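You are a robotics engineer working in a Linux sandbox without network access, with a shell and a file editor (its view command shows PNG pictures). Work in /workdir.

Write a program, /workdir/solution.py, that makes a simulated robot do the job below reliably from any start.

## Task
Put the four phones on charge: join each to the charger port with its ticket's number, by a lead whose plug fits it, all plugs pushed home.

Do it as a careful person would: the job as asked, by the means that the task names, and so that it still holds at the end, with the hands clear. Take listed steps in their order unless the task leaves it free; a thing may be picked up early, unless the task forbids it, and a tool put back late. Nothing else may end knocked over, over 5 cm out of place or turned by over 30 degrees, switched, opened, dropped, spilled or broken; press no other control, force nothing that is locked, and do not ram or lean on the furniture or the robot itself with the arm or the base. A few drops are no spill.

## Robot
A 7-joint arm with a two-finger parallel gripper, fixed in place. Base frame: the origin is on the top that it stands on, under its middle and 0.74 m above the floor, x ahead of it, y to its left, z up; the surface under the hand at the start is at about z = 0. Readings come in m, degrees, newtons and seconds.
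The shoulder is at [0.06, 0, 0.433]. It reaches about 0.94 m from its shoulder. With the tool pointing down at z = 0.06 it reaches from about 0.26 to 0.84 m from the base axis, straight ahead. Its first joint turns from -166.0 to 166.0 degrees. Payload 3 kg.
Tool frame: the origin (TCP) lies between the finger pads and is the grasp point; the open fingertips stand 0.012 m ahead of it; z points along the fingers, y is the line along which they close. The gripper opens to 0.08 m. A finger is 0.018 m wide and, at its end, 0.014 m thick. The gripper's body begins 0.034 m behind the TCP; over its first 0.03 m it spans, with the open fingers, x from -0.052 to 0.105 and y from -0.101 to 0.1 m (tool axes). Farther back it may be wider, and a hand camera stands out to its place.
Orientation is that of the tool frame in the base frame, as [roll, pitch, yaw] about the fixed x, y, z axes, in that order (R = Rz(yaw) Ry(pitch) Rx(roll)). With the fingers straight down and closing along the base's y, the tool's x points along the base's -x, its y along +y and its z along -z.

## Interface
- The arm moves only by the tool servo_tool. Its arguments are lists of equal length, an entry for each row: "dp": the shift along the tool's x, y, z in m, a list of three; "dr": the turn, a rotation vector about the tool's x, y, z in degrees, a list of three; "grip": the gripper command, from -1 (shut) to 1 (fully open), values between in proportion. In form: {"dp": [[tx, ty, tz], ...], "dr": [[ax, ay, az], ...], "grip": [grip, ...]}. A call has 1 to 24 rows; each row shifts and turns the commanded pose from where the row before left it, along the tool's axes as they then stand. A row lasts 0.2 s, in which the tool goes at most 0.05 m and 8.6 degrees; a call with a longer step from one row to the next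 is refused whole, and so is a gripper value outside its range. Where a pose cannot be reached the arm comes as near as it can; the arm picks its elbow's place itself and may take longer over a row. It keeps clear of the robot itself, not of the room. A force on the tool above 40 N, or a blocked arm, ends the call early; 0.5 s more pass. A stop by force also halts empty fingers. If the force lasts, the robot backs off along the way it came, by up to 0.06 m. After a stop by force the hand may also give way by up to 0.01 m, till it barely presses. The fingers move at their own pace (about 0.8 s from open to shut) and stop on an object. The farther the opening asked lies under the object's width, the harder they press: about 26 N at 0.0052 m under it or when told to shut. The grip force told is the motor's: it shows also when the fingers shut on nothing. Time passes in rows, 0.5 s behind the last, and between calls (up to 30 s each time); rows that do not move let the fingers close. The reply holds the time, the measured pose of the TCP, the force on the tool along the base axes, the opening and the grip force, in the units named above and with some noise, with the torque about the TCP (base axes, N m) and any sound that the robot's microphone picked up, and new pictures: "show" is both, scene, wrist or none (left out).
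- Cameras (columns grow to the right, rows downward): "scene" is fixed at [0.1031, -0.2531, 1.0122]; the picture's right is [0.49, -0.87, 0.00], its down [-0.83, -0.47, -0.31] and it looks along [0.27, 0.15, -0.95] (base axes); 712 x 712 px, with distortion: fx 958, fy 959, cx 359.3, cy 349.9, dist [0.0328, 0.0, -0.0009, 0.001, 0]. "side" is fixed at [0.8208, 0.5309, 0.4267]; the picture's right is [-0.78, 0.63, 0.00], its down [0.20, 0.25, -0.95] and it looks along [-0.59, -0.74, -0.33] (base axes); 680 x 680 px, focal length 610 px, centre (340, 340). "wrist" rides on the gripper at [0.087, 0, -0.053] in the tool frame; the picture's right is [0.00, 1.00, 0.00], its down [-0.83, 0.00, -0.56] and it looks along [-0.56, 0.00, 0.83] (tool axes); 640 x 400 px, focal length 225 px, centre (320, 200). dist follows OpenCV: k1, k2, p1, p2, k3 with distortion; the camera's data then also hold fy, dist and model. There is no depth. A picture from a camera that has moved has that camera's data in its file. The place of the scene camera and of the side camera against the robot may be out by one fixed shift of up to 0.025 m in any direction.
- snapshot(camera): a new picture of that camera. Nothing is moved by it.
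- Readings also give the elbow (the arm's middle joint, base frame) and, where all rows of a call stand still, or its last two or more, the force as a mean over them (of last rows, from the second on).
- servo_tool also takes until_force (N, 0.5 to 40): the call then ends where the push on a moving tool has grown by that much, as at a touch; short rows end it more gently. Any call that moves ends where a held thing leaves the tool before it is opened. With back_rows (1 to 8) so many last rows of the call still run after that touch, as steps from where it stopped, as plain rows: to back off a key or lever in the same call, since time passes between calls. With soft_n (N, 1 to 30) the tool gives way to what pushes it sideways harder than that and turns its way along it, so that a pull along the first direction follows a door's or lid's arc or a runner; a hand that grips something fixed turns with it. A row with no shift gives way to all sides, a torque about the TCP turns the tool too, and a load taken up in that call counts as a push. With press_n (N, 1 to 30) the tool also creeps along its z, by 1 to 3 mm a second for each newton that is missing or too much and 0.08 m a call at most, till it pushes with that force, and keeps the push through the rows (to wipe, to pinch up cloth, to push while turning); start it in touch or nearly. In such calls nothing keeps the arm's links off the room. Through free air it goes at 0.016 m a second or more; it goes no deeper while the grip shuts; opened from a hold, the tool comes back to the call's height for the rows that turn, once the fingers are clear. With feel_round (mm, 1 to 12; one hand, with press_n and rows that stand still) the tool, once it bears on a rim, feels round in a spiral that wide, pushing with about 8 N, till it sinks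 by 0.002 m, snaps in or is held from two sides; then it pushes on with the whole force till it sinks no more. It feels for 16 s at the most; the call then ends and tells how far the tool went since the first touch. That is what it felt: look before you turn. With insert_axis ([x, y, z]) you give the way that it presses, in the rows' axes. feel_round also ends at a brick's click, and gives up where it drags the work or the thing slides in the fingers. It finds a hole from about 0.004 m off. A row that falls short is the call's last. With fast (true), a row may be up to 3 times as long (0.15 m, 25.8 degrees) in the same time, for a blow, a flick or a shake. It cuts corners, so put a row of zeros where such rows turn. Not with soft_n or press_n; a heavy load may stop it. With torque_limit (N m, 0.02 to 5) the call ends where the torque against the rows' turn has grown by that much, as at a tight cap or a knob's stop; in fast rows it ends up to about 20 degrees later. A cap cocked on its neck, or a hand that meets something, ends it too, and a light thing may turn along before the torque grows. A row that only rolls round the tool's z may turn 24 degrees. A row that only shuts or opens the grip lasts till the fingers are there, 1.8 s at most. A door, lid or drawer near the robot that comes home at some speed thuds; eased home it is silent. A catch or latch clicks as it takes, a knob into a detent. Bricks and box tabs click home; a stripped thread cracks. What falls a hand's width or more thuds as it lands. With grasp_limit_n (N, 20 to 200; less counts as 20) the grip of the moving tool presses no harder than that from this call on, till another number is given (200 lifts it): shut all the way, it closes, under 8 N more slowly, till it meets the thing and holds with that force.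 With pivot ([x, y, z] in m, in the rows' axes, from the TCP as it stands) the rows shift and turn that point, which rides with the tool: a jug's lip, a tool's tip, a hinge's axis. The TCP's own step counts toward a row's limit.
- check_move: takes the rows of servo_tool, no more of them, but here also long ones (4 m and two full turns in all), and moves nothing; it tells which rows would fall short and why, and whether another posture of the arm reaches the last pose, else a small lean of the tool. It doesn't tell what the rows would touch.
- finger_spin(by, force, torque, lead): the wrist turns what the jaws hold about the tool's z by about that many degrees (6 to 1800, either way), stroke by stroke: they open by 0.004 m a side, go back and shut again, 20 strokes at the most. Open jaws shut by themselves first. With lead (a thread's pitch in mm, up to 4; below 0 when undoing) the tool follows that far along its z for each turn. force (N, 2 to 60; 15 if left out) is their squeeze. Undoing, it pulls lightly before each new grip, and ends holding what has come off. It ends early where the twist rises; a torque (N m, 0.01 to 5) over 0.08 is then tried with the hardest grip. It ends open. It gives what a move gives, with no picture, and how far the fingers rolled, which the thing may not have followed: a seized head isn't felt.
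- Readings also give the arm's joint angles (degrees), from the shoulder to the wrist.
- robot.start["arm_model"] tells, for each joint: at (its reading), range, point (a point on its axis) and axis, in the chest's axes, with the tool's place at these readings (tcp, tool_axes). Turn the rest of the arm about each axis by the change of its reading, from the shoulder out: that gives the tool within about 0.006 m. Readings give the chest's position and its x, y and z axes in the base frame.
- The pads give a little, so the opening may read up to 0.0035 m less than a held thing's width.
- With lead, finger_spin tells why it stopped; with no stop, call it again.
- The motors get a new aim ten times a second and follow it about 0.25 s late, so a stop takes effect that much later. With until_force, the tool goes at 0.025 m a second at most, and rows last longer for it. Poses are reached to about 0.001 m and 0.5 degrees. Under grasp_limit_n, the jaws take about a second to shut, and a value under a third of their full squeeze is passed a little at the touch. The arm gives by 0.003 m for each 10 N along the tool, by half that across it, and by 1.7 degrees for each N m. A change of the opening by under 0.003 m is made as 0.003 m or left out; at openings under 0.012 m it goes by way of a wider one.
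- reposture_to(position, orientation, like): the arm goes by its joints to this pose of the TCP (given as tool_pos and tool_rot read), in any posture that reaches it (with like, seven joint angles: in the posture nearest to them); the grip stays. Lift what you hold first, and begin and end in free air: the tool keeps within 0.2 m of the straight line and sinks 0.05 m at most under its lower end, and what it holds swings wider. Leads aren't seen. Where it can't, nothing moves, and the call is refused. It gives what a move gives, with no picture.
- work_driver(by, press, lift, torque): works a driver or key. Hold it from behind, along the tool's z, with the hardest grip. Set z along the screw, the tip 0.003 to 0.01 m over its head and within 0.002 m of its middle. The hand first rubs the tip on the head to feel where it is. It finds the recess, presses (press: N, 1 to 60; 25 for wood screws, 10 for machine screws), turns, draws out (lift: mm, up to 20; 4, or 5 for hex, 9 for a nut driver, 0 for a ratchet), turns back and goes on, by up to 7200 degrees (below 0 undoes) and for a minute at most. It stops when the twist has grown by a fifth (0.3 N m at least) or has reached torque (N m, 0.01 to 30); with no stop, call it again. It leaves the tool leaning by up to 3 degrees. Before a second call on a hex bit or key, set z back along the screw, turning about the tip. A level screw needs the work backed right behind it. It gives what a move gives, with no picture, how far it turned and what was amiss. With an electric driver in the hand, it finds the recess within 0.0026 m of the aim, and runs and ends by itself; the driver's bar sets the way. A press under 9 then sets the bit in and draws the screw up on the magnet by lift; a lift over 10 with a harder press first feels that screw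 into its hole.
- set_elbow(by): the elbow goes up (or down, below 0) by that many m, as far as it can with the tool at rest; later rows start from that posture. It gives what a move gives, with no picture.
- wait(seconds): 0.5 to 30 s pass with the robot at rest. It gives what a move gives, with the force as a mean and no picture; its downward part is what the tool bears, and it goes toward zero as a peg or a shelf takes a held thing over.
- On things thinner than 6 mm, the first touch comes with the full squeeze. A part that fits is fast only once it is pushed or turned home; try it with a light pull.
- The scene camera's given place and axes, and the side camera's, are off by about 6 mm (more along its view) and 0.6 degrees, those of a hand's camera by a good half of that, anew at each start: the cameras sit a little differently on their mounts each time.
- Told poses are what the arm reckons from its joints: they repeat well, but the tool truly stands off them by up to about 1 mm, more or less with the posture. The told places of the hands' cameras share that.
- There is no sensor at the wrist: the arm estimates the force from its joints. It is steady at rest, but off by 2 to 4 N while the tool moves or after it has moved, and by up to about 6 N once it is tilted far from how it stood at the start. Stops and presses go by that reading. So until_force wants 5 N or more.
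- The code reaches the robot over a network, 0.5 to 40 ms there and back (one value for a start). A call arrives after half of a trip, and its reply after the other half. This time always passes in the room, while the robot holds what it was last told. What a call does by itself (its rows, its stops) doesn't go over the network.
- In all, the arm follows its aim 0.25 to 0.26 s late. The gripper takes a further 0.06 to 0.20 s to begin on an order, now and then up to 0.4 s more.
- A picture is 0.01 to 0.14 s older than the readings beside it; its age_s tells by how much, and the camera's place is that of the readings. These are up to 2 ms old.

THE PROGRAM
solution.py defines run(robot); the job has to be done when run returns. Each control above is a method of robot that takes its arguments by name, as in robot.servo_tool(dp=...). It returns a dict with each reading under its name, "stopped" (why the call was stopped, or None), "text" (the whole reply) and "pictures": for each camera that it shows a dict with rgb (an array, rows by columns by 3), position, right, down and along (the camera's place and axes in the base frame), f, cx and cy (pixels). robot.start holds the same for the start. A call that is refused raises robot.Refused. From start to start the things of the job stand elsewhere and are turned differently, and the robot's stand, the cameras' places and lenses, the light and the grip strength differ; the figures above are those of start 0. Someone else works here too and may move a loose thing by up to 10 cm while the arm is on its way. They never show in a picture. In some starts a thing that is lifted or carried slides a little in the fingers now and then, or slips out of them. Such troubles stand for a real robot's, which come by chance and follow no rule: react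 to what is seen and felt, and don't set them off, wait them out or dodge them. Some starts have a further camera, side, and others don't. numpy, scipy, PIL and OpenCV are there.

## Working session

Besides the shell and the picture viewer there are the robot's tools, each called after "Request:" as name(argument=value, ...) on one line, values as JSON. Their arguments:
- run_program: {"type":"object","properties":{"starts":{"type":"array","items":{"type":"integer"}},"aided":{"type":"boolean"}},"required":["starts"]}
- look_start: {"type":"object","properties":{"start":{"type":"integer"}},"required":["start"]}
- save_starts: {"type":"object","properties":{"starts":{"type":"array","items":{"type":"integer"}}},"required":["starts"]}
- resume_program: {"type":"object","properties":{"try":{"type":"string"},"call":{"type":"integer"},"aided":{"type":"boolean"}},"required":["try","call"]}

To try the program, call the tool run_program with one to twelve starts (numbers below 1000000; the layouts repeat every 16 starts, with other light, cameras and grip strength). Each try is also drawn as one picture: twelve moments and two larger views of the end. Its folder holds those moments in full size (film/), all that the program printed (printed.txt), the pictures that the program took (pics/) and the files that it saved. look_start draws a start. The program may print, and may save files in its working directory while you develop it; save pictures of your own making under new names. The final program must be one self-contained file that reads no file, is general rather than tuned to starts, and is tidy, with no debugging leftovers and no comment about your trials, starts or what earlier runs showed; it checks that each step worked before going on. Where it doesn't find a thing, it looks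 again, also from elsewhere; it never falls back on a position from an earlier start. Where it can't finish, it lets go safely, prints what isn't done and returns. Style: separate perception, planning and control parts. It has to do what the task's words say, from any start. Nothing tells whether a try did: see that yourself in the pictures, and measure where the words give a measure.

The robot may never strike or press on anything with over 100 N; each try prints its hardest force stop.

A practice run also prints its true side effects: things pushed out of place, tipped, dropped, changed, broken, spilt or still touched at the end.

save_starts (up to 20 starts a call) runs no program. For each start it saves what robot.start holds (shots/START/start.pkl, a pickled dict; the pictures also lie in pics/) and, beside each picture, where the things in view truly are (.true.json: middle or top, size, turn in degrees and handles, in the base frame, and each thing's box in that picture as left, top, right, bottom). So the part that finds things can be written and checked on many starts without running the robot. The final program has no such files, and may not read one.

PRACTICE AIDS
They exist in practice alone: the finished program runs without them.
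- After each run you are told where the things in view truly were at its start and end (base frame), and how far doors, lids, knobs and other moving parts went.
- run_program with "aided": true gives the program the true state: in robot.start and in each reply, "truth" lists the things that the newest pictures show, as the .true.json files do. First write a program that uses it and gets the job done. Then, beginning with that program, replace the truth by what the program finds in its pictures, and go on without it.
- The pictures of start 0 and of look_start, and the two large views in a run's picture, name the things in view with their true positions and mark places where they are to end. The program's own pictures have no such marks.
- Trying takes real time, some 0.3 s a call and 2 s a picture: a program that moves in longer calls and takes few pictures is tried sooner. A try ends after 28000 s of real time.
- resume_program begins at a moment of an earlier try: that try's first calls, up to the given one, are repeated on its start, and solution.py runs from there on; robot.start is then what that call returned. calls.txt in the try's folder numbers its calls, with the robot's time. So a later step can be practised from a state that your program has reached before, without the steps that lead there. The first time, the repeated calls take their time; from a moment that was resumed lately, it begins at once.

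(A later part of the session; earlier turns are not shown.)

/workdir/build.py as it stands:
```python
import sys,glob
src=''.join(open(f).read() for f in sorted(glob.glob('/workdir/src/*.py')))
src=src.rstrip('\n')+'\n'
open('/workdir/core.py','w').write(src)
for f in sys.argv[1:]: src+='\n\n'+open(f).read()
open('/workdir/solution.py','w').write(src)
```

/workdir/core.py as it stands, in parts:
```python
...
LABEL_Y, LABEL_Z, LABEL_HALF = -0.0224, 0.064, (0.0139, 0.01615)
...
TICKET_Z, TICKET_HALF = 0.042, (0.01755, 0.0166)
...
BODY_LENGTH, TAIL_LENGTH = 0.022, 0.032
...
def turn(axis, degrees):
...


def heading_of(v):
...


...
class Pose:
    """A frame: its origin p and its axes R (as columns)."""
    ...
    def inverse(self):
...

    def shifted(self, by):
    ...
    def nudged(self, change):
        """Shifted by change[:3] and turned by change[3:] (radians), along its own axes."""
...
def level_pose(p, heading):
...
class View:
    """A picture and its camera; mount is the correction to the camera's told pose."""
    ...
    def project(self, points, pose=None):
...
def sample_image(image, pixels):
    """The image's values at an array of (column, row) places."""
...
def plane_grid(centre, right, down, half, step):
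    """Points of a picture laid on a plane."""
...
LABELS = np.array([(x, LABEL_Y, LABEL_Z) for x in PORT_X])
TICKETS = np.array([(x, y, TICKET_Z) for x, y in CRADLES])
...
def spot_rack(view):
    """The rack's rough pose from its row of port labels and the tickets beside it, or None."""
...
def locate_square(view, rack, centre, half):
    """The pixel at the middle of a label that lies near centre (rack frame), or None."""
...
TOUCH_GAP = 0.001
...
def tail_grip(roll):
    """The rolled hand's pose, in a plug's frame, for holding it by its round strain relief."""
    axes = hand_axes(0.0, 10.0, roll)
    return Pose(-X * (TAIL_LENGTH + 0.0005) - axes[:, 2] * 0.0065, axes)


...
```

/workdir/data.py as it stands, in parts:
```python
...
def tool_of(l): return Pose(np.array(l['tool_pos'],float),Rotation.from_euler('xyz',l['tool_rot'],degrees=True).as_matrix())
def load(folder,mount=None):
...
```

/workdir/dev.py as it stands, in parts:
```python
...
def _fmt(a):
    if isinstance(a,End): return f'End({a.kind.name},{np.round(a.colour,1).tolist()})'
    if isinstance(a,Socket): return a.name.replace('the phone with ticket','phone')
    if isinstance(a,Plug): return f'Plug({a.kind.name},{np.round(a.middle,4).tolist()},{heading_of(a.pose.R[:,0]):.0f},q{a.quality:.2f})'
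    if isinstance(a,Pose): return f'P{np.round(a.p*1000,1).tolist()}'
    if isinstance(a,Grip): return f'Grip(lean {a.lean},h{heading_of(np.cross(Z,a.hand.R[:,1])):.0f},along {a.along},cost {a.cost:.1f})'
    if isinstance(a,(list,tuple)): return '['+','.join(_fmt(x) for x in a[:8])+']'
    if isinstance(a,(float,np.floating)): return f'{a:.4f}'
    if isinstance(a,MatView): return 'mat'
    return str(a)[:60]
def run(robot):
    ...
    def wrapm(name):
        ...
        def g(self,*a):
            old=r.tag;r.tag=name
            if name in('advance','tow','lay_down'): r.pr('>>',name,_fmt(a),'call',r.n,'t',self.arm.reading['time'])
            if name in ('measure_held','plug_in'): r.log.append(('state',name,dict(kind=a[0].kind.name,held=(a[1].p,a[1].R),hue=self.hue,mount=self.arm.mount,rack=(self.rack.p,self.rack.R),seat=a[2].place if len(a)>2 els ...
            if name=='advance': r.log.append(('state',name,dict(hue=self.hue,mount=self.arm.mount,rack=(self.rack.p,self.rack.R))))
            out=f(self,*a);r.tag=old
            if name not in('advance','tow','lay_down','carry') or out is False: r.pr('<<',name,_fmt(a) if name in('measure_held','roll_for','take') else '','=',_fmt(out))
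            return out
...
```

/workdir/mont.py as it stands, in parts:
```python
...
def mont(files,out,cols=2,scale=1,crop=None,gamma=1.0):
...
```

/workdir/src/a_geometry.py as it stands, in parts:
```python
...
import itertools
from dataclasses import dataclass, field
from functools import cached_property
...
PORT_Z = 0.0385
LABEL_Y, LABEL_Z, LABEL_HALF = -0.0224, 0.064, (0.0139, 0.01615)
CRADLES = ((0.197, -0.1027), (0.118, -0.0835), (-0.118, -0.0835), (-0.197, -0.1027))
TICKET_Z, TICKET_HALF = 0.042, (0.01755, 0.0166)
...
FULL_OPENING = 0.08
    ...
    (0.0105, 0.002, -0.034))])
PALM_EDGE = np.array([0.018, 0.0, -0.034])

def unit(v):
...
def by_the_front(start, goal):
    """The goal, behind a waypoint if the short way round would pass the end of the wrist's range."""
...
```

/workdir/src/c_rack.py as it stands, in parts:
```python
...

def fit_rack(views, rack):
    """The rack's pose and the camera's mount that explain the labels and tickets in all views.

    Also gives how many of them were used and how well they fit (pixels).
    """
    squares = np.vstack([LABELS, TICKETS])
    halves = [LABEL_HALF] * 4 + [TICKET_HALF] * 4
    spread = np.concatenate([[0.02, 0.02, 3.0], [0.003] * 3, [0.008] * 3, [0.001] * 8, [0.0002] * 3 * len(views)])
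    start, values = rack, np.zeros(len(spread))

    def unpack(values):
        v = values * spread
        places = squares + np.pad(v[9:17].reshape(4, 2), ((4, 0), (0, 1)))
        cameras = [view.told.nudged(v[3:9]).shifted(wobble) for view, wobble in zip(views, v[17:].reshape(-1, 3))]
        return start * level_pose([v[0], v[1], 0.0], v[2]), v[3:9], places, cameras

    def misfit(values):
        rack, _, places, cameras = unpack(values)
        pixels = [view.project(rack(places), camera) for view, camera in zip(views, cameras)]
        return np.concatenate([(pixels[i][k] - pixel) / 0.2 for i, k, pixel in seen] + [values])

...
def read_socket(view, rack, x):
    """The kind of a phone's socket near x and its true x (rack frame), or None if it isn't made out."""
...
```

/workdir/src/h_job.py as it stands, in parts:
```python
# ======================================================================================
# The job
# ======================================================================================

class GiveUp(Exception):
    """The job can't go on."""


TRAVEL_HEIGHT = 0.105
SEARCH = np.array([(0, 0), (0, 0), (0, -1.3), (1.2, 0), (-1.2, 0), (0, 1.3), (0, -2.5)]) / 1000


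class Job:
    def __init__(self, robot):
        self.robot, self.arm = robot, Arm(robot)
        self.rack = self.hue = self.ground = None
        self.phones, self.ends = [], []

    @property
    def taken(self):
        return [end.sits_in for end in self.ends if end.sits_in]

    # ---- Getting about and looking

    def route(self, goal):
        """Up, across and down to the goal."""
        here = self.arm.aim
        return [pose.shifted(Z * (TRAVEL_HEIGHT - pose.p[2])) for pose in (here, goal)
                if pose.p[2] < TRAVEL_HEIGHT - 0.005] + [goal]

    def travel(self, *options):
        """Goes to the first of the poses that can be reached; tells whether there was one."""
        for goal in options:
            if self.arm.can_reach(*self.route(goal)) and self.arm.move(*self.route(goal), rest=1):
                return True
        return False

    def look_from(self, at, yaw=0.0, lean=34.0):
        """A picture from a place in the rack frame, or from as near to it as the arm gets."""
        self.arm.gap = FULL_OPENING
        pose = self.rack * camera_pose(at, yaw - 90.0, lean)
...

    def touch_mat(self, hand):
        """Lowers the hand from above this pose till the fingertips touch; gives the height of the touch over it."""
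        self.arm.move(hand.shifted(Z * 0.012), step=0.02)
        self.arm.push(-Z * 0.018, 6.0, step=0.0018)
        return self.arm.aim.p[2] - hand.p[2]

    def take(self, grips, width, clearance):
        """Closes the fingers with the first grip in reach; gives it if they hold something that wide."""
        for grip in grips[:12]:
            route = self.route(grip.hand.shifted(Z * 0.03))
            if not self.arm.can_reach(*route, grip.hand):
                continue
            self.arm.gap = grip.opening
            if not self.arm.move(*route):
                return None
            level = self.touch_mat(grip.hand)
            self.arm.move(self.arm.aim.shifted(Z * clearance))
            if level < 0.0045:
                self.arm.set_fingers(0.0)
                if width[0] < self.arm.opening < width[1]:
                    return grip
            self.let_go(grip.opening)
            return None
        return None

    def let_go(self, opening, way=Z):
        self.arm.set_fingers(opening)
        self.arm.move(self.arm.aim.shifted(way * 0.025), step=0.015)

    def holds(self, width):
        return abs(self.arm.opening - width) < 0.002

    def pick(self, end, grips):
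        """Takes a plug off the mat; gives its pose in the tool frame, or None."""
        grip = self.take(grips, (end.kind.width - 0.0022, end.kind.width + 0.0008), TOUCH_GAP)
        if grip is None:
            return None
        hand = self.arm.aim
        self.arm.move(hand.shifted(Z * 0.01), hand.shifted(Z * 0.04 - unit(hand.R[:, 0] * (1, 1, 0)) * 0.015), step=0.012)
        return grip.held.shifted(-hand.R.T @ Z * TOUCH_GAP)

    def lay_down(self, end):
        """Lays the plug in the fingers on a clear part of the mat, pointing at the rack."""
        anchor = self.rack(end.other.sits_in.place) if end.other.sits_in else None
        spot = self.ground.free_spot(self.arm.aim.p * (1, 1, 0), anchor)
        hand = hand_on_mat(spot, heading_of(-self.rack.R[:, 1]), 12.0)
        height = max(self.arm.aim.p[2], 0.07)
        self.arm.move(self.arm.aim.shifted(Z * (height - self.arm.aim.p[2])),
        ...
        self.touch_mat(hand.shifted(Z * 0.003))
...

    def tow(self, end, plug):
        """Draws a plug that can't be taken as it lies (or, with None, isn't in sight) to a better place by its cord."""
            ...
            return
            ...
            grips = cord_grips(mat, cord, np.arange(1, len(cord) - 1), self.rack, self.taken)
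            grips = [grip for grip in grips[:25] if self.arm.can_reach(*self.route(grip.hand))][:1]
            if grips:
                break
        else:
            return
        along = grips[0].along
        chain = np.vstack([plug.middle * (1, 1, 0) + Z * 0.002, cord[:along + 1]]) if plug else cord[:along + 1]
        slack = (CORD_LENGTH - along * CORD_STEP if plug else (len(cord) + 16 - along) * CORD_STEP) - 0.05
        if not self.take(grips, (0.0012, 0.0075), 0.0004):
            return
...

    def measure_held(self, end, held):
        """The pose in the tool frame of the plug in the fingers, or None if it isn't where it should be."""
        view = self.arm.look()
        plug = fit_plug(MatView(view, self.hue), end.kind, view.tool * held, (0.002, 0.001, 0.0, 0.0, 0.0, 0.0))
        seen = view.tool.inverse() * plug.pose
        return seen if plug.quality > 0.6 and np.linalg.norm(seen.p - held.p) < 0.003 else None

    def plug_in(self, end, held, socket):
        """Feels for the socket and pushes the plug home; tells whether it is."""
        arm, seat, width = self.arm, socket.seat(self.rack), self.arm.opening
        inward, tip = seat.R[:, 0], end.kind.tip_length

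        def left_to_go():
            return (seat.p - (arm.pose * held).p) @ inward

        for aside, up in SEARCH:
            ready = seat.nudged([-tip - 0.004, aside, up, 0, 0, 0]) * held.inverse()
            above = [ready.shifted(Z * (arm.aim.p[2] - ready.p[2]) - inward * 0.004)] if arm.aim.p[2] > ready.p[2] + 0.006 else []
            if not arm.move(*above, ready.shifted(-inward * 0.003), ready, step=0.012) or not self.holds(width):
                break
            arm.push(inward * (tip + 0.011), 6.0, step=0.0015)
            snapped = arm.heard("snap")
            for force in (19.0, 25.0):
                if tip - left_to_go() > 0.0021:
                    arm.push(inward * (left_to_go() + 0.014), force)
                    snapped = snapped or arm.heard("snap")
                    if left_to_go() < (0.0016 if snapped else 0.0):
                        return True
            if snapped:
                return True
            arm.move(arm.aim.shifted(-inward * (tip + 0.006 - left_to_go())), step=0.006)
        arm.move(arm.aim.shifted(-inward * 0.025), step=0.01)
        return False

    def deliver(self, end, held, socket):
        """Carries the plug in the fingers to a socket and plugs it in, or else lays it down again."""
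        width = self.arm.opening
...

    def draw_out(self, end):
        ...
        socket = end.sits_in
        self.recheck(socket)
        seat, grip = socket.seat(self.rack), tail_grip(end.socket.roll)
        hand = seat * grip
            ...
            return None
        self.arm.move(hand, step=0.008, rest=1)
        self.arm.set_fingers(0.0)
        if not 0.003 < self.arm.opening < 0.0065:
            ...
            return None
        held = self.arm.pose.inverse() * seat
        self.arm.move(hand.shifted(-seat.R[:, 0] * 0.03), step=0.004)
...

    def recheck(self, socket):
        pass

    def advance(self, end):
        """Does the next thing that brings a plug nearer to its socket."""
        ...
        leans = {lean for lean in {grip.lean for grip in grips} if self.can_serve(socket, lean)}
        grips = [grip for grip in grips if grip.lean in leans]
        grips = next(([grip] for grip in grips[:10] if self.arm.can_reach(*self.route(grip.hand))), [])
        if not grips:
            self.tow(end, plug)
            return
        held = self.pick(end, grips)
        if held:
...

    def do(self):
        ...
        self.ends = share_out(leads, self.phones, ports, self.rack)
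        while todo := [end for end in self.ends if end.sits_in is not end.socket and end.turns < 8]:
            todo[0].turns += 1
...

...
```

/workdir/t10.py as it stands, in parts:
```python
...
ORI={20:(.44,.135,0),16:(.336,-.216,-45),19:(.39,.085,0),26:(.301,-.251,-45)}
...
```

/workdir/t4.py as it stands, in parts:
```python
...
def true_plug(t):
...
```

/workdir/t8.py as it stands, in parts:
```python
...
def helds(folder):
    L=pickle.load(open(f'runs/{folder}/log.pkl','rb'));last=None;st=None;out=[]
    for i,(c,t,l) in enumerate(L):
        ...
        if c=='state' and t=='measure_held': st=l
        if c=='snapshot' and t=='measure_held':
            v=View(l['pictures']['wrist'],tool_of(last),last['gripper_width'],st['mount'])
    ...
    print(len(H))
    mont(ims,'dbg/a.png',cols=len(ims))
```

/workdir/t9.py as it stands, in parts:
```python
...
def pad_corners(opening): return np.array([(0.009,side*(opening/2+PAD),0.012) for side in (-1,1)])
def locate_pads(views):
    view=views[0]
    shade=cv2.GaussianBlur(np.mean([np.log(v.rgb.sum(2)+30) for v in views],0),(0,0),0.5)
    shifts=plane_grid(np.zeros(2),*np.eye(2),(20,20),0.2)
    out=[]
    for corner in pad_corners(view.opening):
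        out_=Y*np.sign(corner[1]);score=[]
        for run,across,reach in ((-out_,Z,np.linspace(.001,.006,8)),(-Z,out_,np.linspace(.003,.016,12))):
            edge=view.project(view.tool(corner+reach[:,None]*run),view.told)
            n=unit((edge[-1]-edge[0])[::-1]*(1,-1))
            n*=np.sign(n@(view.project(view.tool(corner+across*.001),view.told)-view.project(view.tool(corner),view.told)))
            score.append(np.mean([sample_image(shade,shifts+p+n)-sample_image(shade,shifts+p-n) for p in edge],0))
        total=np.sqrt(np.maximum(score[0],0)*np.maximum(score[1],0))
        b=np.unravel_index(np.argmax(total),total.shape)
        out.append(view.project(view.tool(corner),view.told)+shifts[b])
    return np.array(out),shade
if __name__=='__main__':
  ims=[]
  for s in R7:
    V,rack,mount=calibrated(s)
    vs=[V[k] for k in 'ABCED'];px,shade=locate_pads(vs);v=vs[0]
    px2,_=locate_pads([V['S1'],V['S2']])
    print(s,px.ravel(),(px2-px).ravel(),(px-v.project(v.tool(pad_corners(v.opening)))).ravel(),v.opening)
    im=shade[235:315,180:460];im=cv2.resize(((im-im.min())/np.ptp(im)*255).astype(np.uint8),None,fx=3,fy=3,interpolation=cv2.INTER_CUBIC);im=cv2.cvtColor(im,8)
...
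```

```bash
cd /workdir && python3 - <<'E'
import pickle
L=pickle.load(open('runs/009_start20/log.pkl','rb'))
s=L[0][2];print(s.keys());print(s['arm_model'])
print([l for c,t,l in L if c=='servo_tool'][0].keys())
E
```

```text
dict_keys(['stopped', 'text', 'time', 'tool_pos', 'tool_rot', 'wrist_force', 'wrist_torque', 'gripper_width', 'finger_force', 'joint angles', 'elbow', 'chest position', 'chest axes', 'pictures', 'arm_model'])
{'at': [0.02, -17.5, -0.01, 145.33, -0.03, 52.13, 0.1], 'range': [[-164.0, 164.0], [-99.0, 99.0], [-164.0, 164.0], [6.0, 174.0], [-164.0, 164.0], [-33.0, 179.0], [-209.0, 119.0]], 'point': [[0.06, 0.0, 0.0], [0.06, 0.0, 0.0], [-0.035, 0.0, 0.3014], [0.0437, 0.0, 0.3262], [0.3976, 0.0001, 0.1558], [0.3976, 0.0001, 0.1558], [0.4856, 0.0001, 0.0489]], 'axis': [[0.0, 0.0, 1.0], [-0.0004, 1.0, 0.0], [-0.3007, -0.0001, 0.9537], [-0.0003, 1.0, 0.0], [0.7898, 0.0002, -0.6134], [-0.0006, 1.0, -0.0004], [0.0006, -0.0004, -1.0]], 'slides': [False, False, False, False, False, False, False], 'tcp': [0.4857, 0.0001, -0.0511], 'tool_axes': [[-1.0, 0.0012, -0.0006], [0.0012, 1.0, -0.0004], [0.0006, -0.0004, -1.0]]}
dict_keys(['stopped', 'text', 'time', 'tool_pos', 'tool_rot', 'wrist_force', 'wrist_torque', 'gripper_width', 'finger_force', 'joint angles', 'elbow', "joints allow a turn about the tool's z of", 'chest position', 'chest axes', 'pictures'])
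```

```bash
cd /workdir && cat > t11.py <<'E'
from t10 import *
def axes_at(model,q):
    P=Pose(np.array([0,0,.433]),np.eye(3));out=[]
    for a,p,at,qi in zip(model['axis'],model['point'],model['at'],q):
        out.append((P.R@a,P(p)));R=turn(a,qi-at);P=P*Pose(np.array(p)-R@p,R)
    return out
def bj(views,rack,pads,model,sj=.002,wob=.0002,padw=.005,sb=1e-6):
    squares=np.vstack([LABELS,TICKETS]);halves=[LABEL_HALF]*4+[TICKET_HALF]*4
    spread=np.concatenate([[.02,.02,3.],[.003]*3,[.008]*3,[.001]*8,[padw]*2,[.001]*2,[sj]*7,[wob]*3*len(views)])
    start,values=rack,np.zeros(len(spread));J=[axes_at(model,w.q) for w in views]
    def true(i,P,dq):
        w=sum(a*d for (a,p),d in zip(J[i],dq));t=sum(np.cross(a,P.p-p)*d for (a,p),d in zip(J[i],dq))
        return Pose(P.p+t,Rotation.from_rotvec(w).as_matrix()@P.R)
    def unpack(values):
        v=values*spread;pl=squares+np.pad(v[9:17].reshape(4,2),((4,0),(0,1)))
        cams=[true(i,w.told.nudged(v[3:9]),v[21:28]).shifted(x) for i,(w,x) in enumerate(zip(views,v[28:].reshape(-1,3)))]
        return start*level_pose([v[0],v[1],v[19]],v[2]),v[3:9],pl,cams,v[17:19]
    def misfit(values):
        rack,m,pl,cams,pd=unpack(values);px=[w.project(rack(pl),c) for w,c in zip(views,cams)]
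        r=[(px[i][k]-p)/.1 for i,k,p in seen]+[values]
        w=views[0];c=np.array([(.0056+pd[0]*.83,s*(.04+.0102+pd[1]),.0097+pd[0]*.56) for s in(-1,1)])
        r.append((w.project(w.tool(c),w.told.nudged(m))-pads).ravel()/.2)
        return np.concatenate(r)
    for _ in range(2):
        seen=[(i,k,locate_square(w,rack,squares[k],halves[k])) for i,w in enumerate(views) for k in range(8)]
        seen=[e for e in seen if e[2] is not None]
        values=least_squares(misfit,values,loss='soft_l1',f_scale=2.).x
        rack,m,pl,cams,pd=unpack(values)
        for w,c in zip(views,cams): w.pose=c
    e=misfit(values)[:2*len(seen)]*.1;v=values*spread
    return rack,m,pd,np.median(abs(e)),v[28:].reshape(-1,3),np.degrees(v[21:28]),pl
def loadq(f):
    L=pickle.load(open(f'runs/{f}/log.pkl','rb'));vs=load(f);last=None;k=0
    for c,t,l in L:
        if 'tool_pos' in l: last=l
        if c!='start' and (l.get('pictures') or {}).get('wrist') is not None: vs[k].q=last['joint angles'];k+=1
    return vs,L[0][2]['arm_model']
if __name__=='__main__':
  for s in ORI:
    vs,model=loadq(f'009_start{s}');vs=[v for v in vs if v.tag];V={v.tag:v for v in vs}
    pads,_=locate_pads(vs);r0=spot_rack(V['A']);T=level_pose([*ORI[s][:2],0],ORI[s][2])
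    for keys,kw in (('ABFGHJCKLMED',dict(sj=1e-6)),('ABFGHJCKLMED',{})):
        for v in vs: v.pose=v.told
        rack,m,pd,e,w,dq,pl=bj([V[k] for k in keys],r0,pads,model,**kw);d=T.inverse()*rack
        print(s,keys[:6],'rack',d.p*1000,'%.2f'%heading_of(d.R[:,0]),'m',m[:3]*1000,np.degrees(m[3:]),'pad',pd*1000,'e %.3f'%e,'wob',w.std(0)*1000,'dq',dq)
        if kw: print(np.round(w.T*1000,1))
E
python3 t11.py
```

```text
20 ABFGHJ rack [ 0.29  2.05 -0.62] -0.24 m [-3.61  3.44 -5.2 ] [-0.31  0.    0.35] pad [ 0.1  -0.35] e 0.022 wob [0.34 0.28 0.13] dq [-0.  0.  0.  0. -0. -0. -0.]
[[-0.1  0.2  0.3  0.1  0.6 -0.3 -0.5 -0.3 -0.4 -0.3  0.2  0.5]
 [ 0.1 -0.1  0.4  0.3  0.2 -0.5 -0.1 -0.1  0.4 -0.4  0.1 -0.3]
 [-0.1 -0.   0.  -0.1  0.2  0.1 -0.1 -0.1 -0.1  0.1  0.3 -0.1]]
20 ABFGHJ rack [-0.1   1.92 -0.36] -0.23 m [-3.56  3.29 -5.41] [-0.24 -0.02  0.39] pad [ 0.33 -0.29] e 0.021 wob [0.26 0.28 0.11] dq [-0.   -0.07 -0.    0.1   0.01 -0.11 -0.04]
16 ABFGHJ rack [ 0.3   3.14 -0.62] 0.24 m [2.5  3.27 4.9 ] [-0.04 -0.35 -0.21] pad [ 0.24 -0.03] e 0.028 wob [0.23 0.18 0.1 ] dq [-0. -0. -0.  0. -0.  0. -0.]
[[ 0.1  0.1 -0.4 -0.4 -0.5  0.1  0.1  0.2  0.   0.2 -0.   0.2]
 [ 0.2  0.1 -0.2  0.2  0.3  0.2 -0.1 -0.2 -0.3 -0.  -0.2 -0.1]
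 [-0.1  0.   0.1  0.  -0.1 -0.1  0.1  0.  -0.1 -0.1  0.1  0.2]]
16 ABFGHJ rack [ 0.    2.96 -0.67] 0.30 m [2.83 3.27 4.8 ] [-0.07 -0.32 -0.14] pad [0.16 0.16] e 0.024 wob [0.32 0.26 0.14] dq [-0.    0.03 -0.01 -0.   -0.14  0.02 -0.  ]
19 ABFGHJ rack [ 2.04  0.61 -0.27] 0.08 m [-1.45  0.99  0.04] [0.4  0.18 0.01] pad [1.97 0.22] e 0.031 wob [0.28 0.2  0.04] dq [ 0.  0. -0.  0. -0.  0. -0.]
[[-0.3  0.1 -0.2 -0.4 -0.5 -0.1  0.1  0.4  0.3  0.2  0.2  0. ]
 [ 0.   0.1 -0.3  0.  -0.   0.3  0.  -0.1 -0.2  0.4 -0.4  0.1]
 [ 0.  -0.   0.  -0.  -0.1 -0.  -0.   0.  -0.   0.1  0.1 -0.1]]
19 ABFGHJ rack [ 1.92  0.15 -0.24] 0.03 m [-1.37  1.1   0.09] [0.32 0.19 0.01] pad [1.71 0.18] e 0.034 wob [0.28 0.22 0.05] dq [-0.    0.   -0.05  0.01 -0.02  0.07  0.01]
26 ABFGHJ rack [-0.21  2.4  -0.33] 0.16 m [ 2.25 -1.32 -1.12] [-0.01  0.32 -0.05] pad [ 0.17 -0.39] e 0.023 wob [0.23 0.23 0.13] dq [-0.  0. -0. -0.  0. -0.  0.]
[[ 0.2  0.  -0.2 -0.  -0.3  0.2  0.1  0.1  0.   0.3 -0.6 -0.1]
 [ 0.1 -0.2 -0.2  0.1  0.2  0.3 -0.3 -0.2 -0.4 -0.   0.3  0.3]
 [ 0.1  0.   0.2 -0.1 -0.1 -0.   0.1 -0.2 -0.1 -0.1  0.3 -0. ]]
26 ABFGHJ rack [-0.08  2.34 -0.41] 0.14 m [ 2.22 -1.47 -1.21] [ 0.04  0.34 -0.06] pad [ 0.38 -0.36] e 0.020 wob [0.17 0.23 0.14] dq [ 0.    0.02 -0.01 -0.02  0.01 -0.06  0.03]
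```

```bash
cd /workdir && cat > t12.py <<'E'
from t4 import *
import pickle
L=pickle.load(open(f'runs/{sys.argv[1]}/log.pkl','rb'));seen=set()
for i,(c,t,l) in enumerate(L):
    for x in l.get('truth') or []:
        if ('plug' in x['name'] and .03<x['centre'][2]<.041) or 'phone' in x['name']:
            key=(x['name'],tuple(x['centre']))
            if key not in seen:
                seen.add(key);print(i,t,x['name'],x['centre'],x['yaw'],x['tilt'],true_plug(x).p*1000 if 'plug' in x['name'] else '')
E
python3 t12.py 008_start20 | head -40; python3 - <<'E'
import pickle,numpy as np
L=pickle.load(open('/workdir/runs/008_start20/log.pkl','rb'))
print([l['rack'] for c,t,l in L if c=='state'][0])
E
```

```text
0  blue customer phone [0.558, 0.079, 0.035] 180.0 0 
0  black customer phone [0.637, 0.066, 0.035] 180.0 0 
0  red customer phone [0.322, 0.079, 0.035] 180.0 0 
0  white customer phone [0.243, 0.066, 0.035] 180.0 0 
31 plug_in white flat plug [0.636, 0.159, 0.035] -180.0 90 [636.   146.25  35.  ]
32 plug_in white flat plug [0.636, 0.153, 0.035] -180.0 90 [636.   140.25  35.  ]
33 plug_in white flat plug [0.635, 0.161, 0.035] -180.0 90 [635.   148.25  35.  ]
36 plug_in white flat plug [0.636, 0.161, 0.035] -180.0 90 [636.   148.25  35.  ]
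37 plug_in white flat plug [0.636, 0.16, 0.034] -180.0 90 [636.   147.25  34.  ]
38 plug_in white flat plug [0.636, 0.153, 0.034] -180.0 92 [636.   140.25  34.  ]
39 plug_in white flat plug [0.636, 0.152, 0.034] -180.0 92 [636.   139.25  34.  ]
40 plug_in white flat plug [0.636, 0.147, 0.035] -179.0 91 [636.22 134.25  35.  ]
42 advance white flat plug [0.637, 0.147, 0.035] -180.0 91 [637.   134.25  35.  ]
46 draw_out white flat plug [0.636, 0.148, 0.035] -179.0 90 [636.22 135.25  35.  ]
47 draw_out white flat plug [0.636, 0.177, 0.036] -180.0 90 [636.   164.25  36.  ]
47 draw_out black customer phone [0.636, 0.066, 0.035] -180.0 0 
52 plug_in white flat plug [0.243, 0.157, 0.036] -180.0 91 [243.   144.25  36.  ]
53 plug_in white flat plug [0.243, 0.152, 0.035] -180.0 90 [243.   139.25  35.  ]
54 plug_in white flat plug [0.243, 0.159, 0.035] 180.0 89 [243.   146.25  35.  ]
55 plug_in white flat plug [0.242, 0.157, 0.035] 180.0 89 [242.   144.25  35.  ]
56 plug_in white flat plug [0.243, 0.152, 0.036] 180.0 88 [243.   139.25  36.  ]
58 plug_in white flat plug [0.243, 0.157, 0.035] 179.0 89 [242.78 144.25  35.  ]
59 plug_in white customer phone [0.242, 0.066, 0.035] -180.0 0 
61 plug_in white flat plug [0.244, 0.157, 0.036] 180.0 90 [244.   144.25  36.  ]
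62 plug_in white flat plug [0.244, 0.153, 0.035] 179.0 89 [243.78 140.25  35.  ]
63 plug_in white flat plug [0.244, 0.159, 0.036] 179.0 89 [243.78 146.25  36.  ]
64 plug_in white flat plug [0.242, 0.157, 0.036] 179.0 89 [241.78 144.25  36.  ]
65 plug_in white flat plug [0.242, 0.153, 0.036] 179.0 88 [241.78 140.25  36.  ]
66 plug_in white flat plug [0.242, 0.158, 0.035] 179.0 88 [241.78 145.25  35.  ]
67 plug_in white flat plug [0.243, 0.157, 0.038] 179.0 88 [242.78 144.25  38.  ]
68 plug_in white flat plug [0.243, 0.154, 0.037] 179.0 88 [242.78 141.25  37.  ]
69 plug_in white flat plug [0.243, 0.158, 0.037] 179.0 88 [242.78 145.25  37.  ]
70 plug_in white flat plug [0.243, 0.156, 0.033] 179.0 88 [242.78 143.25  33.  ]
71 plug_in white flat plug [0.243, 0.154, 0.033] 179.0 88 [242.78 141.25  33.  ]
72 plug_in white flat plug [0.243, 0.158, 0.033] 179.0 88 [242.78 145.25  33.  ]
73 plug_in white flat plug [0.243, 0.183, 0.033] 179.0 88 [242.78 170.25  33.  ]
92 plug_in white flat plug [0.638, 0.159, 0.035] 180.0 88 [638.   146.25  35.  ]
93 plug_in white flat plug [0.637, 0.153, 0.035] 180.0 89 [637.   140.25  35.  ]
94 plug_in white flat plug [0.638, 0.161, 0.035] 180.0 90 [638.   148.25  35.  ]
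95 plug_in white flat plug [0.638, 0.16, 0.035] 180.0 90 [638.   147.25  35.  ]
(array([0.43943182, 0.13711112, 0.        ]), array([[ 0.99999887,  0.00150007,  0.        ],
       [-0.00150007,  0.99999887,  0.        ],
       [ 0.        ,  0.        ,  1.        ]]))Exception ignored on flushing sys.stdout:
BrokenPipeError: [Errno 32] Broken pipe
```

```bash
cd /workdir && cat > vw.py <<'E'
from t8 import *
def entries(folder):
    L=pickle.load(open(f'runs/{folder}/log.pkl','rb'));last=None;st=None;T={};out=[]
    for i,(c,t,l) in enumerate(L):
        if 'tool_pos' in l: last=l
        if c=='state' and 'hue' in l: st=l
        for x in l.get('truth') or []: T[x['name']]=x
        if c=='snapshot' and 'wrist' in l['pictures']:
            v=View(l['pictures']['wrist'],tool_of(last),last['gripper_width'],st['mount'] if st else None)
            v.st=st;v.tag=t;v.t=last['time'];v.truth=dict(T);out.append(v)
    return out
def bgr(v,g=.8): 
    im=(255*(np.clip(v.rgb[...,::-1],0,255)/255)**g).astype(np.uint8).copy();cv2.putText(im,f'{v.tag} t{v.t}',(4,14),0,.5,(0,255,255),1);return im
if __name__=='__main__':
    t0,t1=map(float,sys.argv[2:4]);E=[v for v in entries(sys.argv[1]) if t0<=v.t<=t1]
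    print([(v.tag,v.t) for v in E]);n=int(sys.argv[4]) if len(sys.argv)>4 else 4
    mont([bgr(v) for v in E[:n]],'dbg/a.png',cols=2)
E
python3 vw.py 008_start20 278 300 2
```

```text
[('find', 279.7), ('find', 288.8), ('find', 296.4)]
```

View /workdir/dbg/a.png

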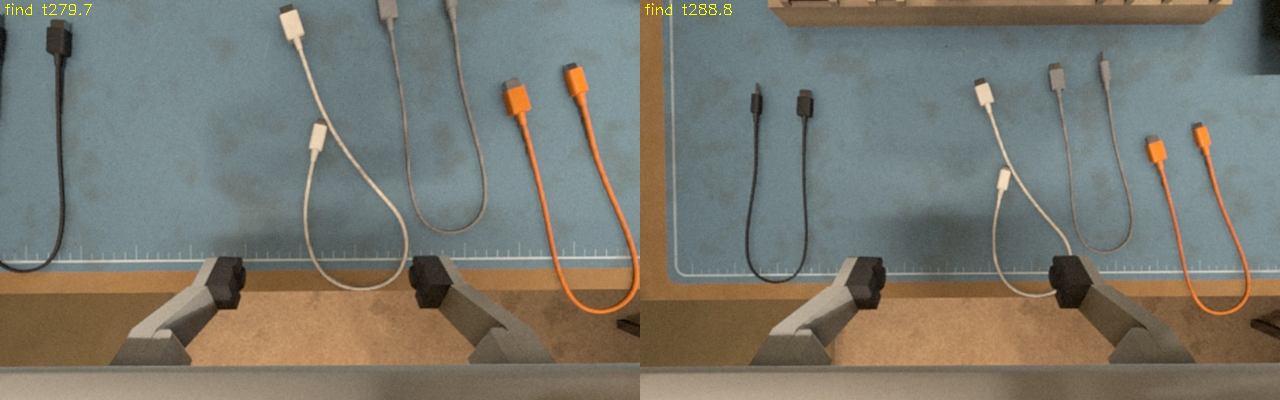

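```bash
cd /workdir && python3 - <<'E'
import re
def sub(f,a,b,n=1):
    s=open(f).read();assert a in s,(f,a);open(f,'w').write(s.replace(a,b) if n==0 else s.replace(a,b,n))
g='src/a_geometry.py'
sub(g,'from dataclasses import dataclass, field','from dataclasses import dataclass')
sub(g,'LABEL_Y, LABEL_Z, LABEL_HALF = -0.0224,','LABEL_Y, LABEL_Z, LABEL_HALF = -0.0203,')
sub(g,'CRADLES = ((0.197, -0.1027), (0.118, -0.0835), (-0.118, -0.0835), (-0.197, -0.1027))','CRADLES = ((0.197, -0.1006), (0.118, -0.0814), (-0.118, -0.0814), (-0.197, -0.1006))')
sub(g,'PALM_EDGE =','PAD_CORNERS = np.array([(0.0057, side * 0.0502, 0.0098) for side in (-1, 1)])\nPALM_EDGE =')
c='src/c_rack.py'
sub(c,'''def fit_rack(views, rack):
    """The rack's pose and the camera's mount that explain the labels and tickets in all views.

    Also gives how many of them were used and how well they fit (pixels).
    """''','''def locate_pads(views):
    """The pixels of the outer tip corners of the dark finger pads, from views with the hand fully open."""
    view = views[0]
    shade = cv2.GaussianBlur(np.mean([np.log(each.rgb.sum(2) + 30) for each in views], 0), (0, 0), 0.5)
    shifts = plane_grid(np.zeros(2), *np.eye(2), (24, 24), 0.2)
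    corners = []
    for corner in PAD_CORNERS:
        outward, steps = Y * np.sign(corner[1]), []
        for run, across, reach in ((-outward, Z, np.linspace(0.001, 0.006, 8)), (-Z, outward, np.linspace(0.003, 0.014, 12))):
            *edge, beyond = view.project(view.tool(corner + np.vstack([reach[:, None] * run, across * 0.005])), view.told)
            normal = unit((edge[-1] - edge[0])[::-1] * (1, -1))
            normal *= np.sign(normal @ (beyond - edge[0]))
            steps.append(np.mean([sample_image(shade, shifts + pixel + normal) - sample_image(shade, shifts + pixel - normal)
                                  for pixel in edge], 0).clip(0))
        corners.append(view.project(view.tool(corner), view.told) + shifts.reshape(-1, 2)[np.argmax(steps[0] * steps[1])])
    return np.array(corners)


def fit_rack(views, rack):
    """The rack's pose and the camera's mount that explain the labels, tickets and finger pads in all views.

    Also gives how many labels and tickets were used and how well they fit (pixels).
    """''')
sub(c,'''[0.0002] * 3 * len(views)])
    start, values = rack, np.zeros(len(spread))''','''[0.0003] * 3 * len(views)])
    start, values, pads = rack, np.zeros(len(spread)), locate_pads(views)''')
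sub(c,'''        rack, _, places, cameras = unpack(values)
        pixels = [view.project(rack(places), camera) for view, camera in zip(views, cameras)]
        return np.concatenate([(pixels[i][k] - pixel) / 0.2 for i, k, pixel in seen] + [values])''','''        rack, mount, places, cameras = unpack(values)
        pixels = [view.project(rack(places), camera) for view, camera in zip(views, cameras)]
        fingers = views[0].project(views[0].tool(PAD_CORNERS), views[0].told.nudged(mount)) - pads
        return np.concatenate([(pixels[i][k] - pixel) / 0.2 for i, k, pixel in seen]
                              + [values, fingers.mean(0) / (0.1, 0.3), (fingers[1] - fingers[0]) / (0.6, 0.3)])''')
open('src/g_arm.py','w').write('''# ======================================================================================
# Control: the arm
# ======================================================================================

class Arm:
    """Straight moves, the fingers and pictures. Every move is reckoned from the measured pose."""

    def __init__(self, robot):
        self.robot, self.reading = robot, robot.start
        self.gap, self.mount = FULL_OPENING, np.zeros(6)

    @property
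    def pose(self):
        axes = Rotation.from_euler("xyz", self.reading["tool_rot"], degrees=True).as_matrix()
        return Pose(np.array(self.reading["tool_pos"], float), axes)

    @property
    def opening(self):
        return self.reading["gripper_width"]

    def rows(self, goals, step, swing):
        rows, start = [], self.pose
        for goal in goals:
            for end in by_the_front(start, goal):
                change = Rotation.from_matrix(start.R.T @ end.R).as_rotvec()
                shift = end.p - start.p
                count = int(np.ceil(max(1, np.linalg.norm(shift) / step, np.degrees(np.linalg.norm(change)) / swing)))
                for k in range(count):
                    axes = start.R @ Rotation.from_rotvec(change * k / count).as_matrix()
                    rows.append(np.append(axes.T @ shift, np.degrees(change)) / count)
                start = end
        return rows

    def arguments(self, rows):
        return dict(dp=[row[:3].tolist() for row in rows], dr=[row[3:].tolist() for row in rows],
                    grip=[float(np.clip(2 * self.gap / FULL_OPENING - 1, -1, 1))] * len(rows))

    def can_reach(self, *goals):
        rows = self.rows(goals, 0.05, 8.5)
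        for stretch in (2, 4, 8):
            if len(rows) > 24:
                rows = self.rows(goals, 0.05 * stretch, 8.5 * stretch)
        try:
            return "every row is in reach" in self.robot.check_move(**self.arguments(rows))["text"]
        except self.robot.Refused:
            return False

    def move(self, *goals, step=0.04, swing=8.0, rest=0, **options):
        """Goes through the goals in straight lines; tells whether it got to the last one."""
        rows = self.rows(goals, step, swing) + [np.zeros(6)] * rest
        for first in range(0, len(rows), 24):
            self.reading = self.robot.servo_tool(**self.arguments(rows[first:first + 24]), **options)
            if self.reading["stopped"]:
                return False
        error = self.pose.inverse() * goals[-1]
        return np.linalg.norm(error.p) < 0.005 and Rotation.from_matrix(error.R).magnitude() < np.radians(2)

    def shift(self, by, **options):
        return self.move(self.pose.shifted(by), **options)

    def line_up(self, goal, way):
        """Comes to the goal along way, again and again until it stands on that line."""
        for _ in range(4):
            if not self.move(goal.shifted(-way * 0.004), goal, step=0.008):
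                return False
            if np.linalg.norm(np.cross(self.pose.p - goal.p, way)) < 0.00035:
                break
        return True

    def push(self, way, force, step=0.002):
        """Goes along way until the force has grown by that much."""
        self.shift(way, step=step, until_force=force)

    def set_fingers(self, gap):
        self.gap = gap
        self.reading = self.robot.servo_tool(**self.arguments([np.zeros(6)]))

    def heard(self, sound):
        return sound in str(self.reading.get("heard"))

    def look(self):
        picture = self.robot.snapshot(camera="wrist")["pictures"]["wrist"]
        return View(picture, self.pose, self.opening, self.mount)
''')
h='src/h_job.py'
sub(h,'self.arm.aim','self.arm.pose',0);sub(h,'arm.aim','arm.pose',0)
s=open(h).read()
a=s.index('    def touch_mat');b=s.index('    def lay_down')
s=s[:a]+'''    def touch_mat(self, hand):
        """Lowers the hand from above this pose till the fingertips touch; gives the height of the touch over it."""
        self.arm.move(hand.shifted(Z * 0.011), step=0.02)
        self.arm.push(-Z * 0.018, 6.0, step=0.0018)
        return self.arm.pose.p[2] - hand.p[2]

    def take(self, grip, width, clearance):
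        """Closes the fingers just over the mat; gives how far over it if they hold something that wide, else None."""
        self.arm.gap = grip.opening
        if not self.arm.move(*self.route(grip.hand.shifted(Z * 0.03))):
            return None
        level = self.touch_mat(grip.hand)
        self.arm.shift(Z * clearance)
        if level < 0.0045:
            self.arm.set_fingers(0.0)
            if width[0] < self.arm.opening < width[1]:
                return self.arm.pose.p[2] - grip.hand.p[2] - level
        self.let_go(grip.opening)
        return None

    def first_in_reach(self, grips):
        return next((grip for grip in grips if self.arm.can_reach(*self.route(grip.hand))), None)

    def let_go(self, opening, way=Z):
        self.arm.set_fingers(opening)
        self.arm.shift(way * 0.025, step=0.015)

    def holds(self, width):
        return abs(self.arm.opening - width) < 0.002

    def pick(self, end, grip):
        """Takes a plug off the mat; gives its pose in the tool frame, or None."""
        clearance = self.take(grip, (end.kind.width - 0.0022, end.kind.width + 0.0008), TOUCH_GAP)
        if clearance is None:
            return None
        hand = self.arm.pose
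        self.arm.move(hand.shifted(Z * 0.01), hand.shifted(Z * 0.04 - unit(hand.R[:, 0] * (1, 1, 0)) * 0.015), step=0.012)
        return grip.held.shifted(-hand.R.T @ Z * clearance)

'''+s[b:]
s=s.replace('''            grips = [grip for grip in grips[:25] if self.arm.can_reach(*self.route(grip.hand))][:1]
            if grips:
                break''','''            if grip := self.first_in_reach(grips[:25]):
                break''').replace('grips[0]','grip').replace('if not self.take(grips, (0.0012, 0.0075), 0.0004):','if self.take(grip, (0.0012, 0.0075), 0.0004) is None:')
s=s.replace('''        grips = [grip for grip in grips if grip.lean in leans]
        grips = next(([grip] for grip in grips[:10] if self.arm.can_reach(*self.route(grip.hand))), [])
        if not grips:
            self.tow(end, plug)
            return
        held = self.pick(end, grips)''','''        grip = self.first_in_reach([grip for grip in grips if grip.lean in leans][:10])
        if grip is None:
            self.tow(end, plug)
            return
        held = self.pick(end, grip)''')
a=s.index('    def measure_held');b=s.index('    def deliver')
s=s[:a]+'''    def measure_held(self, end, held):
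        self.arm.look()
        return held

    def plug_in(self, end, held, socket):
        """Feels for the socket and pushes the plug home; tells whether it is."""
        arm, seat, width = self.arm, socket.seat(self.rack), self.arm.opening
        inward, tip = seat.R[:, 0], end.kind.tip_length

        def depth():
            return ((arm.pose * held).p - seat.p) @ inward + tip

        def ready(aside=0.0, up=0.0):
            return seat.nudged([-tip - 0.004, aside, up, 0, 0, 0]) * held.inverse()

        face = np.inf
        arm.move(ready().shifted(Z * (arm.pose.p[2] - ready().p[2]) - inward * 0.006), ready().shifted(-inward * 0.006), step=0.015)
        for offset in SEARCH:
            if not arm.line_up(ready(*offset), inward) or not self.holds(width):
                break
            arm.push(inward * (tip + 0.012), 6.0, step=0.0015)
            face, snapped = min(face, depth()), arm.heard("snap")
            for force in (18.0, 24.0, 24.0):
                if depth() - face > 0.0009:
                    arm.push(inward * (tip + face - depth() + 0.015), force)
                    snapped = snapped or arm.heard("snap")
                    if snapped and depth() - face > tip - 0.0003:
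                        break
            if snapped:
                socket.place[0] = self.rack.inverse()((arm.pose * held).p)[0]
                return True
            arm.shift(-inward * (depth() + 0.005), step=0.006)
        arm.shift(-inward * 0.025, step=0.01)
        return False

'''+s[b:]
s=s.replace('SEARCH = np.array([(0, 0), (0, 0), (0, -1.3), (1.2, 0), (-1.2, 0), (0, 1.3), (0, -2.5)]) / 1000','''# Offsets (aside, up) at which the tip feels for a socket; the first is on the face beside it.
SEARCH = np.array([(3.4, 0), (0, 0), (-1.2, -0.4), (1.2, -0.4), (0, -1.6), (0, 1.4), (-2.2, 0), (2.2, 0), (0, 2.8), (0, -3)]) / 1000''')
s=s.replace('''        self.recheck(socket)
''','').replace('''    def recheck(self, socket):
        pass

''','').replace('''        self.arm.move(hand, step=0.008, rest=1)
        self.arm.set_fingers(0.0)''','''        self.arm.line_up(hand, hand.R[:, 2])
        self.arm.set_fingers(0.0)''').replace('end.turns < 8','end.turns < 5')
open(h,'w').write(s)
sub('dev.py',"if name in('advance','tow','lay_down'): r.pr","if name in('advance','tow','lay_down'): r.pr")
sub('dev.py',"np.round(a.colour,1).tolist()","np.round(a.colour.astype(float)).astype(int).tolist()")
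sub('dev.py',"seat=a[2].place if","seat=a[2].place.copy() if")
E
python3 build.py devlog.py dev.py && cat > t13.py <<'E'
from t10 import *
for f,s in [('009',s) for s in ORI]+[('007',s) for s in R7]:
    vs=[v for v in load(f'{f}_start{s}') if v.tag];V={v.tag:v for v in vs}
    o=ORI.get(s) or {17:(.44,.135,0),25:(.44,-.065,0),28:(.301,-.251,-45)}[s];T=level_pose([*o[:2],0],o[2])
    rack,m,n,e=fit_rack([V[k] for k in 'ABCED'],spot_rack(V['A']));d=T.inverse()*rack
    so=[read_socket(V['D' if x>0 else 'E'],rack,x) for x,_ in CRADLES]
    print(s,d.p*1000,'%.2f'%heading_of(d.R[:,0]),m[:3]*1000,np.degrees(m[3:]),n,'%.3f'%e,[(k[0].name,round(float(k[1])*1000,1)) if k else None for k in so])
E
python3 t13.py
```

```text
20 [ 0.99 -0.03  0.  ] -0.27 [-4.52  3.36 -5.64] [-0.31 -0.01  0.39] 26 0.044 [('flat', 197.6), ('round', 117.2), ('round', -118.0), ('flat', -198.2)]
16 [-0.52  0.99  0.  ] 0.18 [3.23 3.37 4.49] [ 0.04 -0.32 -0.15] 25 0.042 [('flat', 197.8), ('round', 117.4), ('round', -118.2), ('flat', -198.9)]
19 [ 0.51 -0.11  0.  ] 0.13 [ 0.05  2.66 -0.25] [0.52 0.21 0.01] 26 0.044 [('flat', 198.0), ('round', 117.7), ('round', -118.5), None]
26 [-0.35  0.33  0.  ] 0.15 [ 2.46 -1.39 -1.53] [-0.02  0.31 -0.02] 25 0.024 [('flat', 198.0), ('round', 117.8), ('round', -117.6), None]
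16 [-0.08  1.36  0.  ] 0.17 [2.66 3.54 4.46] [-0.03 -0.3  -0.11] 25 0.038 [('flat', 198.2), ('round', 117.8), ('round', -118.1), None]
17 [-0.29 -0.42  0.  ] 0.10 [-0.12  2.78 -1.69] [0.2  0.31 0.04] 26 0.037 [('flat', 198.0), ('round', 117.7), ('round', -118.1), ('flat', -198.9)]
19 [ 0.85 -0.17  0.  ] 0.06 [-0.36  2.84 -0.16] [0.53 0.23 0.03] 26 0.033 [('flat', 198.1), ('round', 117.7), ('round', -118.1), None]
25 [-0.13 -1.43  0.  ] -0.10 [ 1.58  5.31 -3.02] [ 0.28 -0.05  0.27] 27 0.057 [('flat', 198.1), None, ('round', -118.1), None]
26 [-0.58  0.3   0.  ] 0.11 [ 2.62 -1.63 -1.57] [-0.07  0.28  0.  ] 26 0.026 [('flat', 198.0), ('round', 117.6), ('round', -118.2), ('flat', -199.1)]
28 [ 0.29 -1.01  0.  ] -0.29 [-2.5   3.06 -1.5 ] [ 0.23 -0.19  0.22] 26 0.047 [None, None, ('round', -117.9), ('flat', -198.0)]
```

```bash
cd /workdir && cat > ed.py <<'E'
def sub(f,a,b,n=1):
    f=f if '/' in f or f.endswith('.py') else 'src/'+{'a':'a_geometry','b':'b_camera','c':'c_rack','d':'d_plugs','e':'e_plan','g':'g_arm','h':'h_job'}[f]+'.py'
    s=open(f).read();assert a in s,(f,a);assert n==0 or s.count(a)==1,('many',a);open(f,'w').write(s.replace(a,b))
def cut(f,a,b,new):
    f='src/'+{'a':'a_geometry','b':'b_camera','c':'c_rack','d':'d_plugs','e':'e_plan','g':'g_arm','h':'h_job'}[f]+'.py'
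    s=open(f).read();i=s.index(a);j=s.index(b,i) if b else len(s);open(f,'w').write(s[:i]+new+s[j:])
E
python3 - <<'E'
from ed import *
sub('a','-0.0203,','-0.0224,');sub('a','-0.1006','-0.1027',0);sub('a','-0.0814','-0.0835',0)
sub('e','Pose(-X * (TAIL_LENGTH + 0.0005) - axes','Pose(-X * (TAIL_LENGTH - 0.0015) - axes')
E
python3 build.py devlog.py dev.py && python3 t13.py
```

```text
20 [1.   2.07 0.  ] -0.27 [-4.52  3.36 -5.64] [-0.31 -0.01  0.39] 26 0.044 [('flat', 196.8), ('round', 117.6), ('round', -117.8), ('flat', -196.7)]
16 [-0.53  3.09  0.  ] 0.18 [3.23 3.37 4.49] [ 0.04 -0.32 -0.15] 25 0.042 [('flat', 196.7), ('round', 117.8), ('round', -118.1), ('flat', -197.2)]
19 [0.5  1.99 0.  ] 0.13 [ 0.05  2.66 -0.25] [0.52 0.21 0.01] 26 0.044 [('flat', 196.9), ('round', 118.1), ('round', -118.3), ('flat', -197.8)]
26 [-0.36  2.43  0.  ] 0.15 [ 2.46 -1.39 -1.53] [-0.02  0.31 -0.02] 25 0.024 [('flat', 197.0), ('round', 118.2), ('round', -117.4), ('flat', -196.6)]
16 [-0.09  3.46  0.  ] 0.17 [2.66 3.54 4.46] [-0.03 -0.3  -0.11] 25 0.038 [('flat', 197.0), ('round', 118.1), ('round', -118.0), ('flat', -197.0)]
17 [-0.29  1.68  0.  ] 0.10 [-0.12  2.78 -1.69] [0.2  0.31 0.04] 26 0.037 [('flat', 197.0), ('round', 118.1), ('round', -118.0), ('flat', -197.0)]
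19 [0.85 1.93 0.  ] 0.06 [-0.36  2.84 -0.16] [0.53 0.23 0.03] 26 0.033 [('flat', 197.1), ('round', 118.1), ('round', -118.1), ('flat', -197.3)]
25 [-0.13  0.67  0.  ] -0.10 [ 1.58  5.31 -3.02] [ 0.28 -0.05  0.27] 27 0.057 [('flat', 197.5), ('round', 118.0), ('round', -117.9), ('flat', -196.8)]
26 [-0.59  2.4   0.  ] 0.11 [ 2.62 -1.63 -1.57] [-0.07  0.28  0.  ] 26 0.026 [('flat', 196.9), ('round', 118.1), ('round', -118.0), ('flat', -197.2)]
28 [0.3  1.09 0.  ] -0.29 [-2.5   3.06 -1.5 ] [ 0.23 -0.19  0.22] 26 0.047 [('flat', 197.7), ('round', 117.8), ('round', -117.8), ('flat', -196.3)]
```

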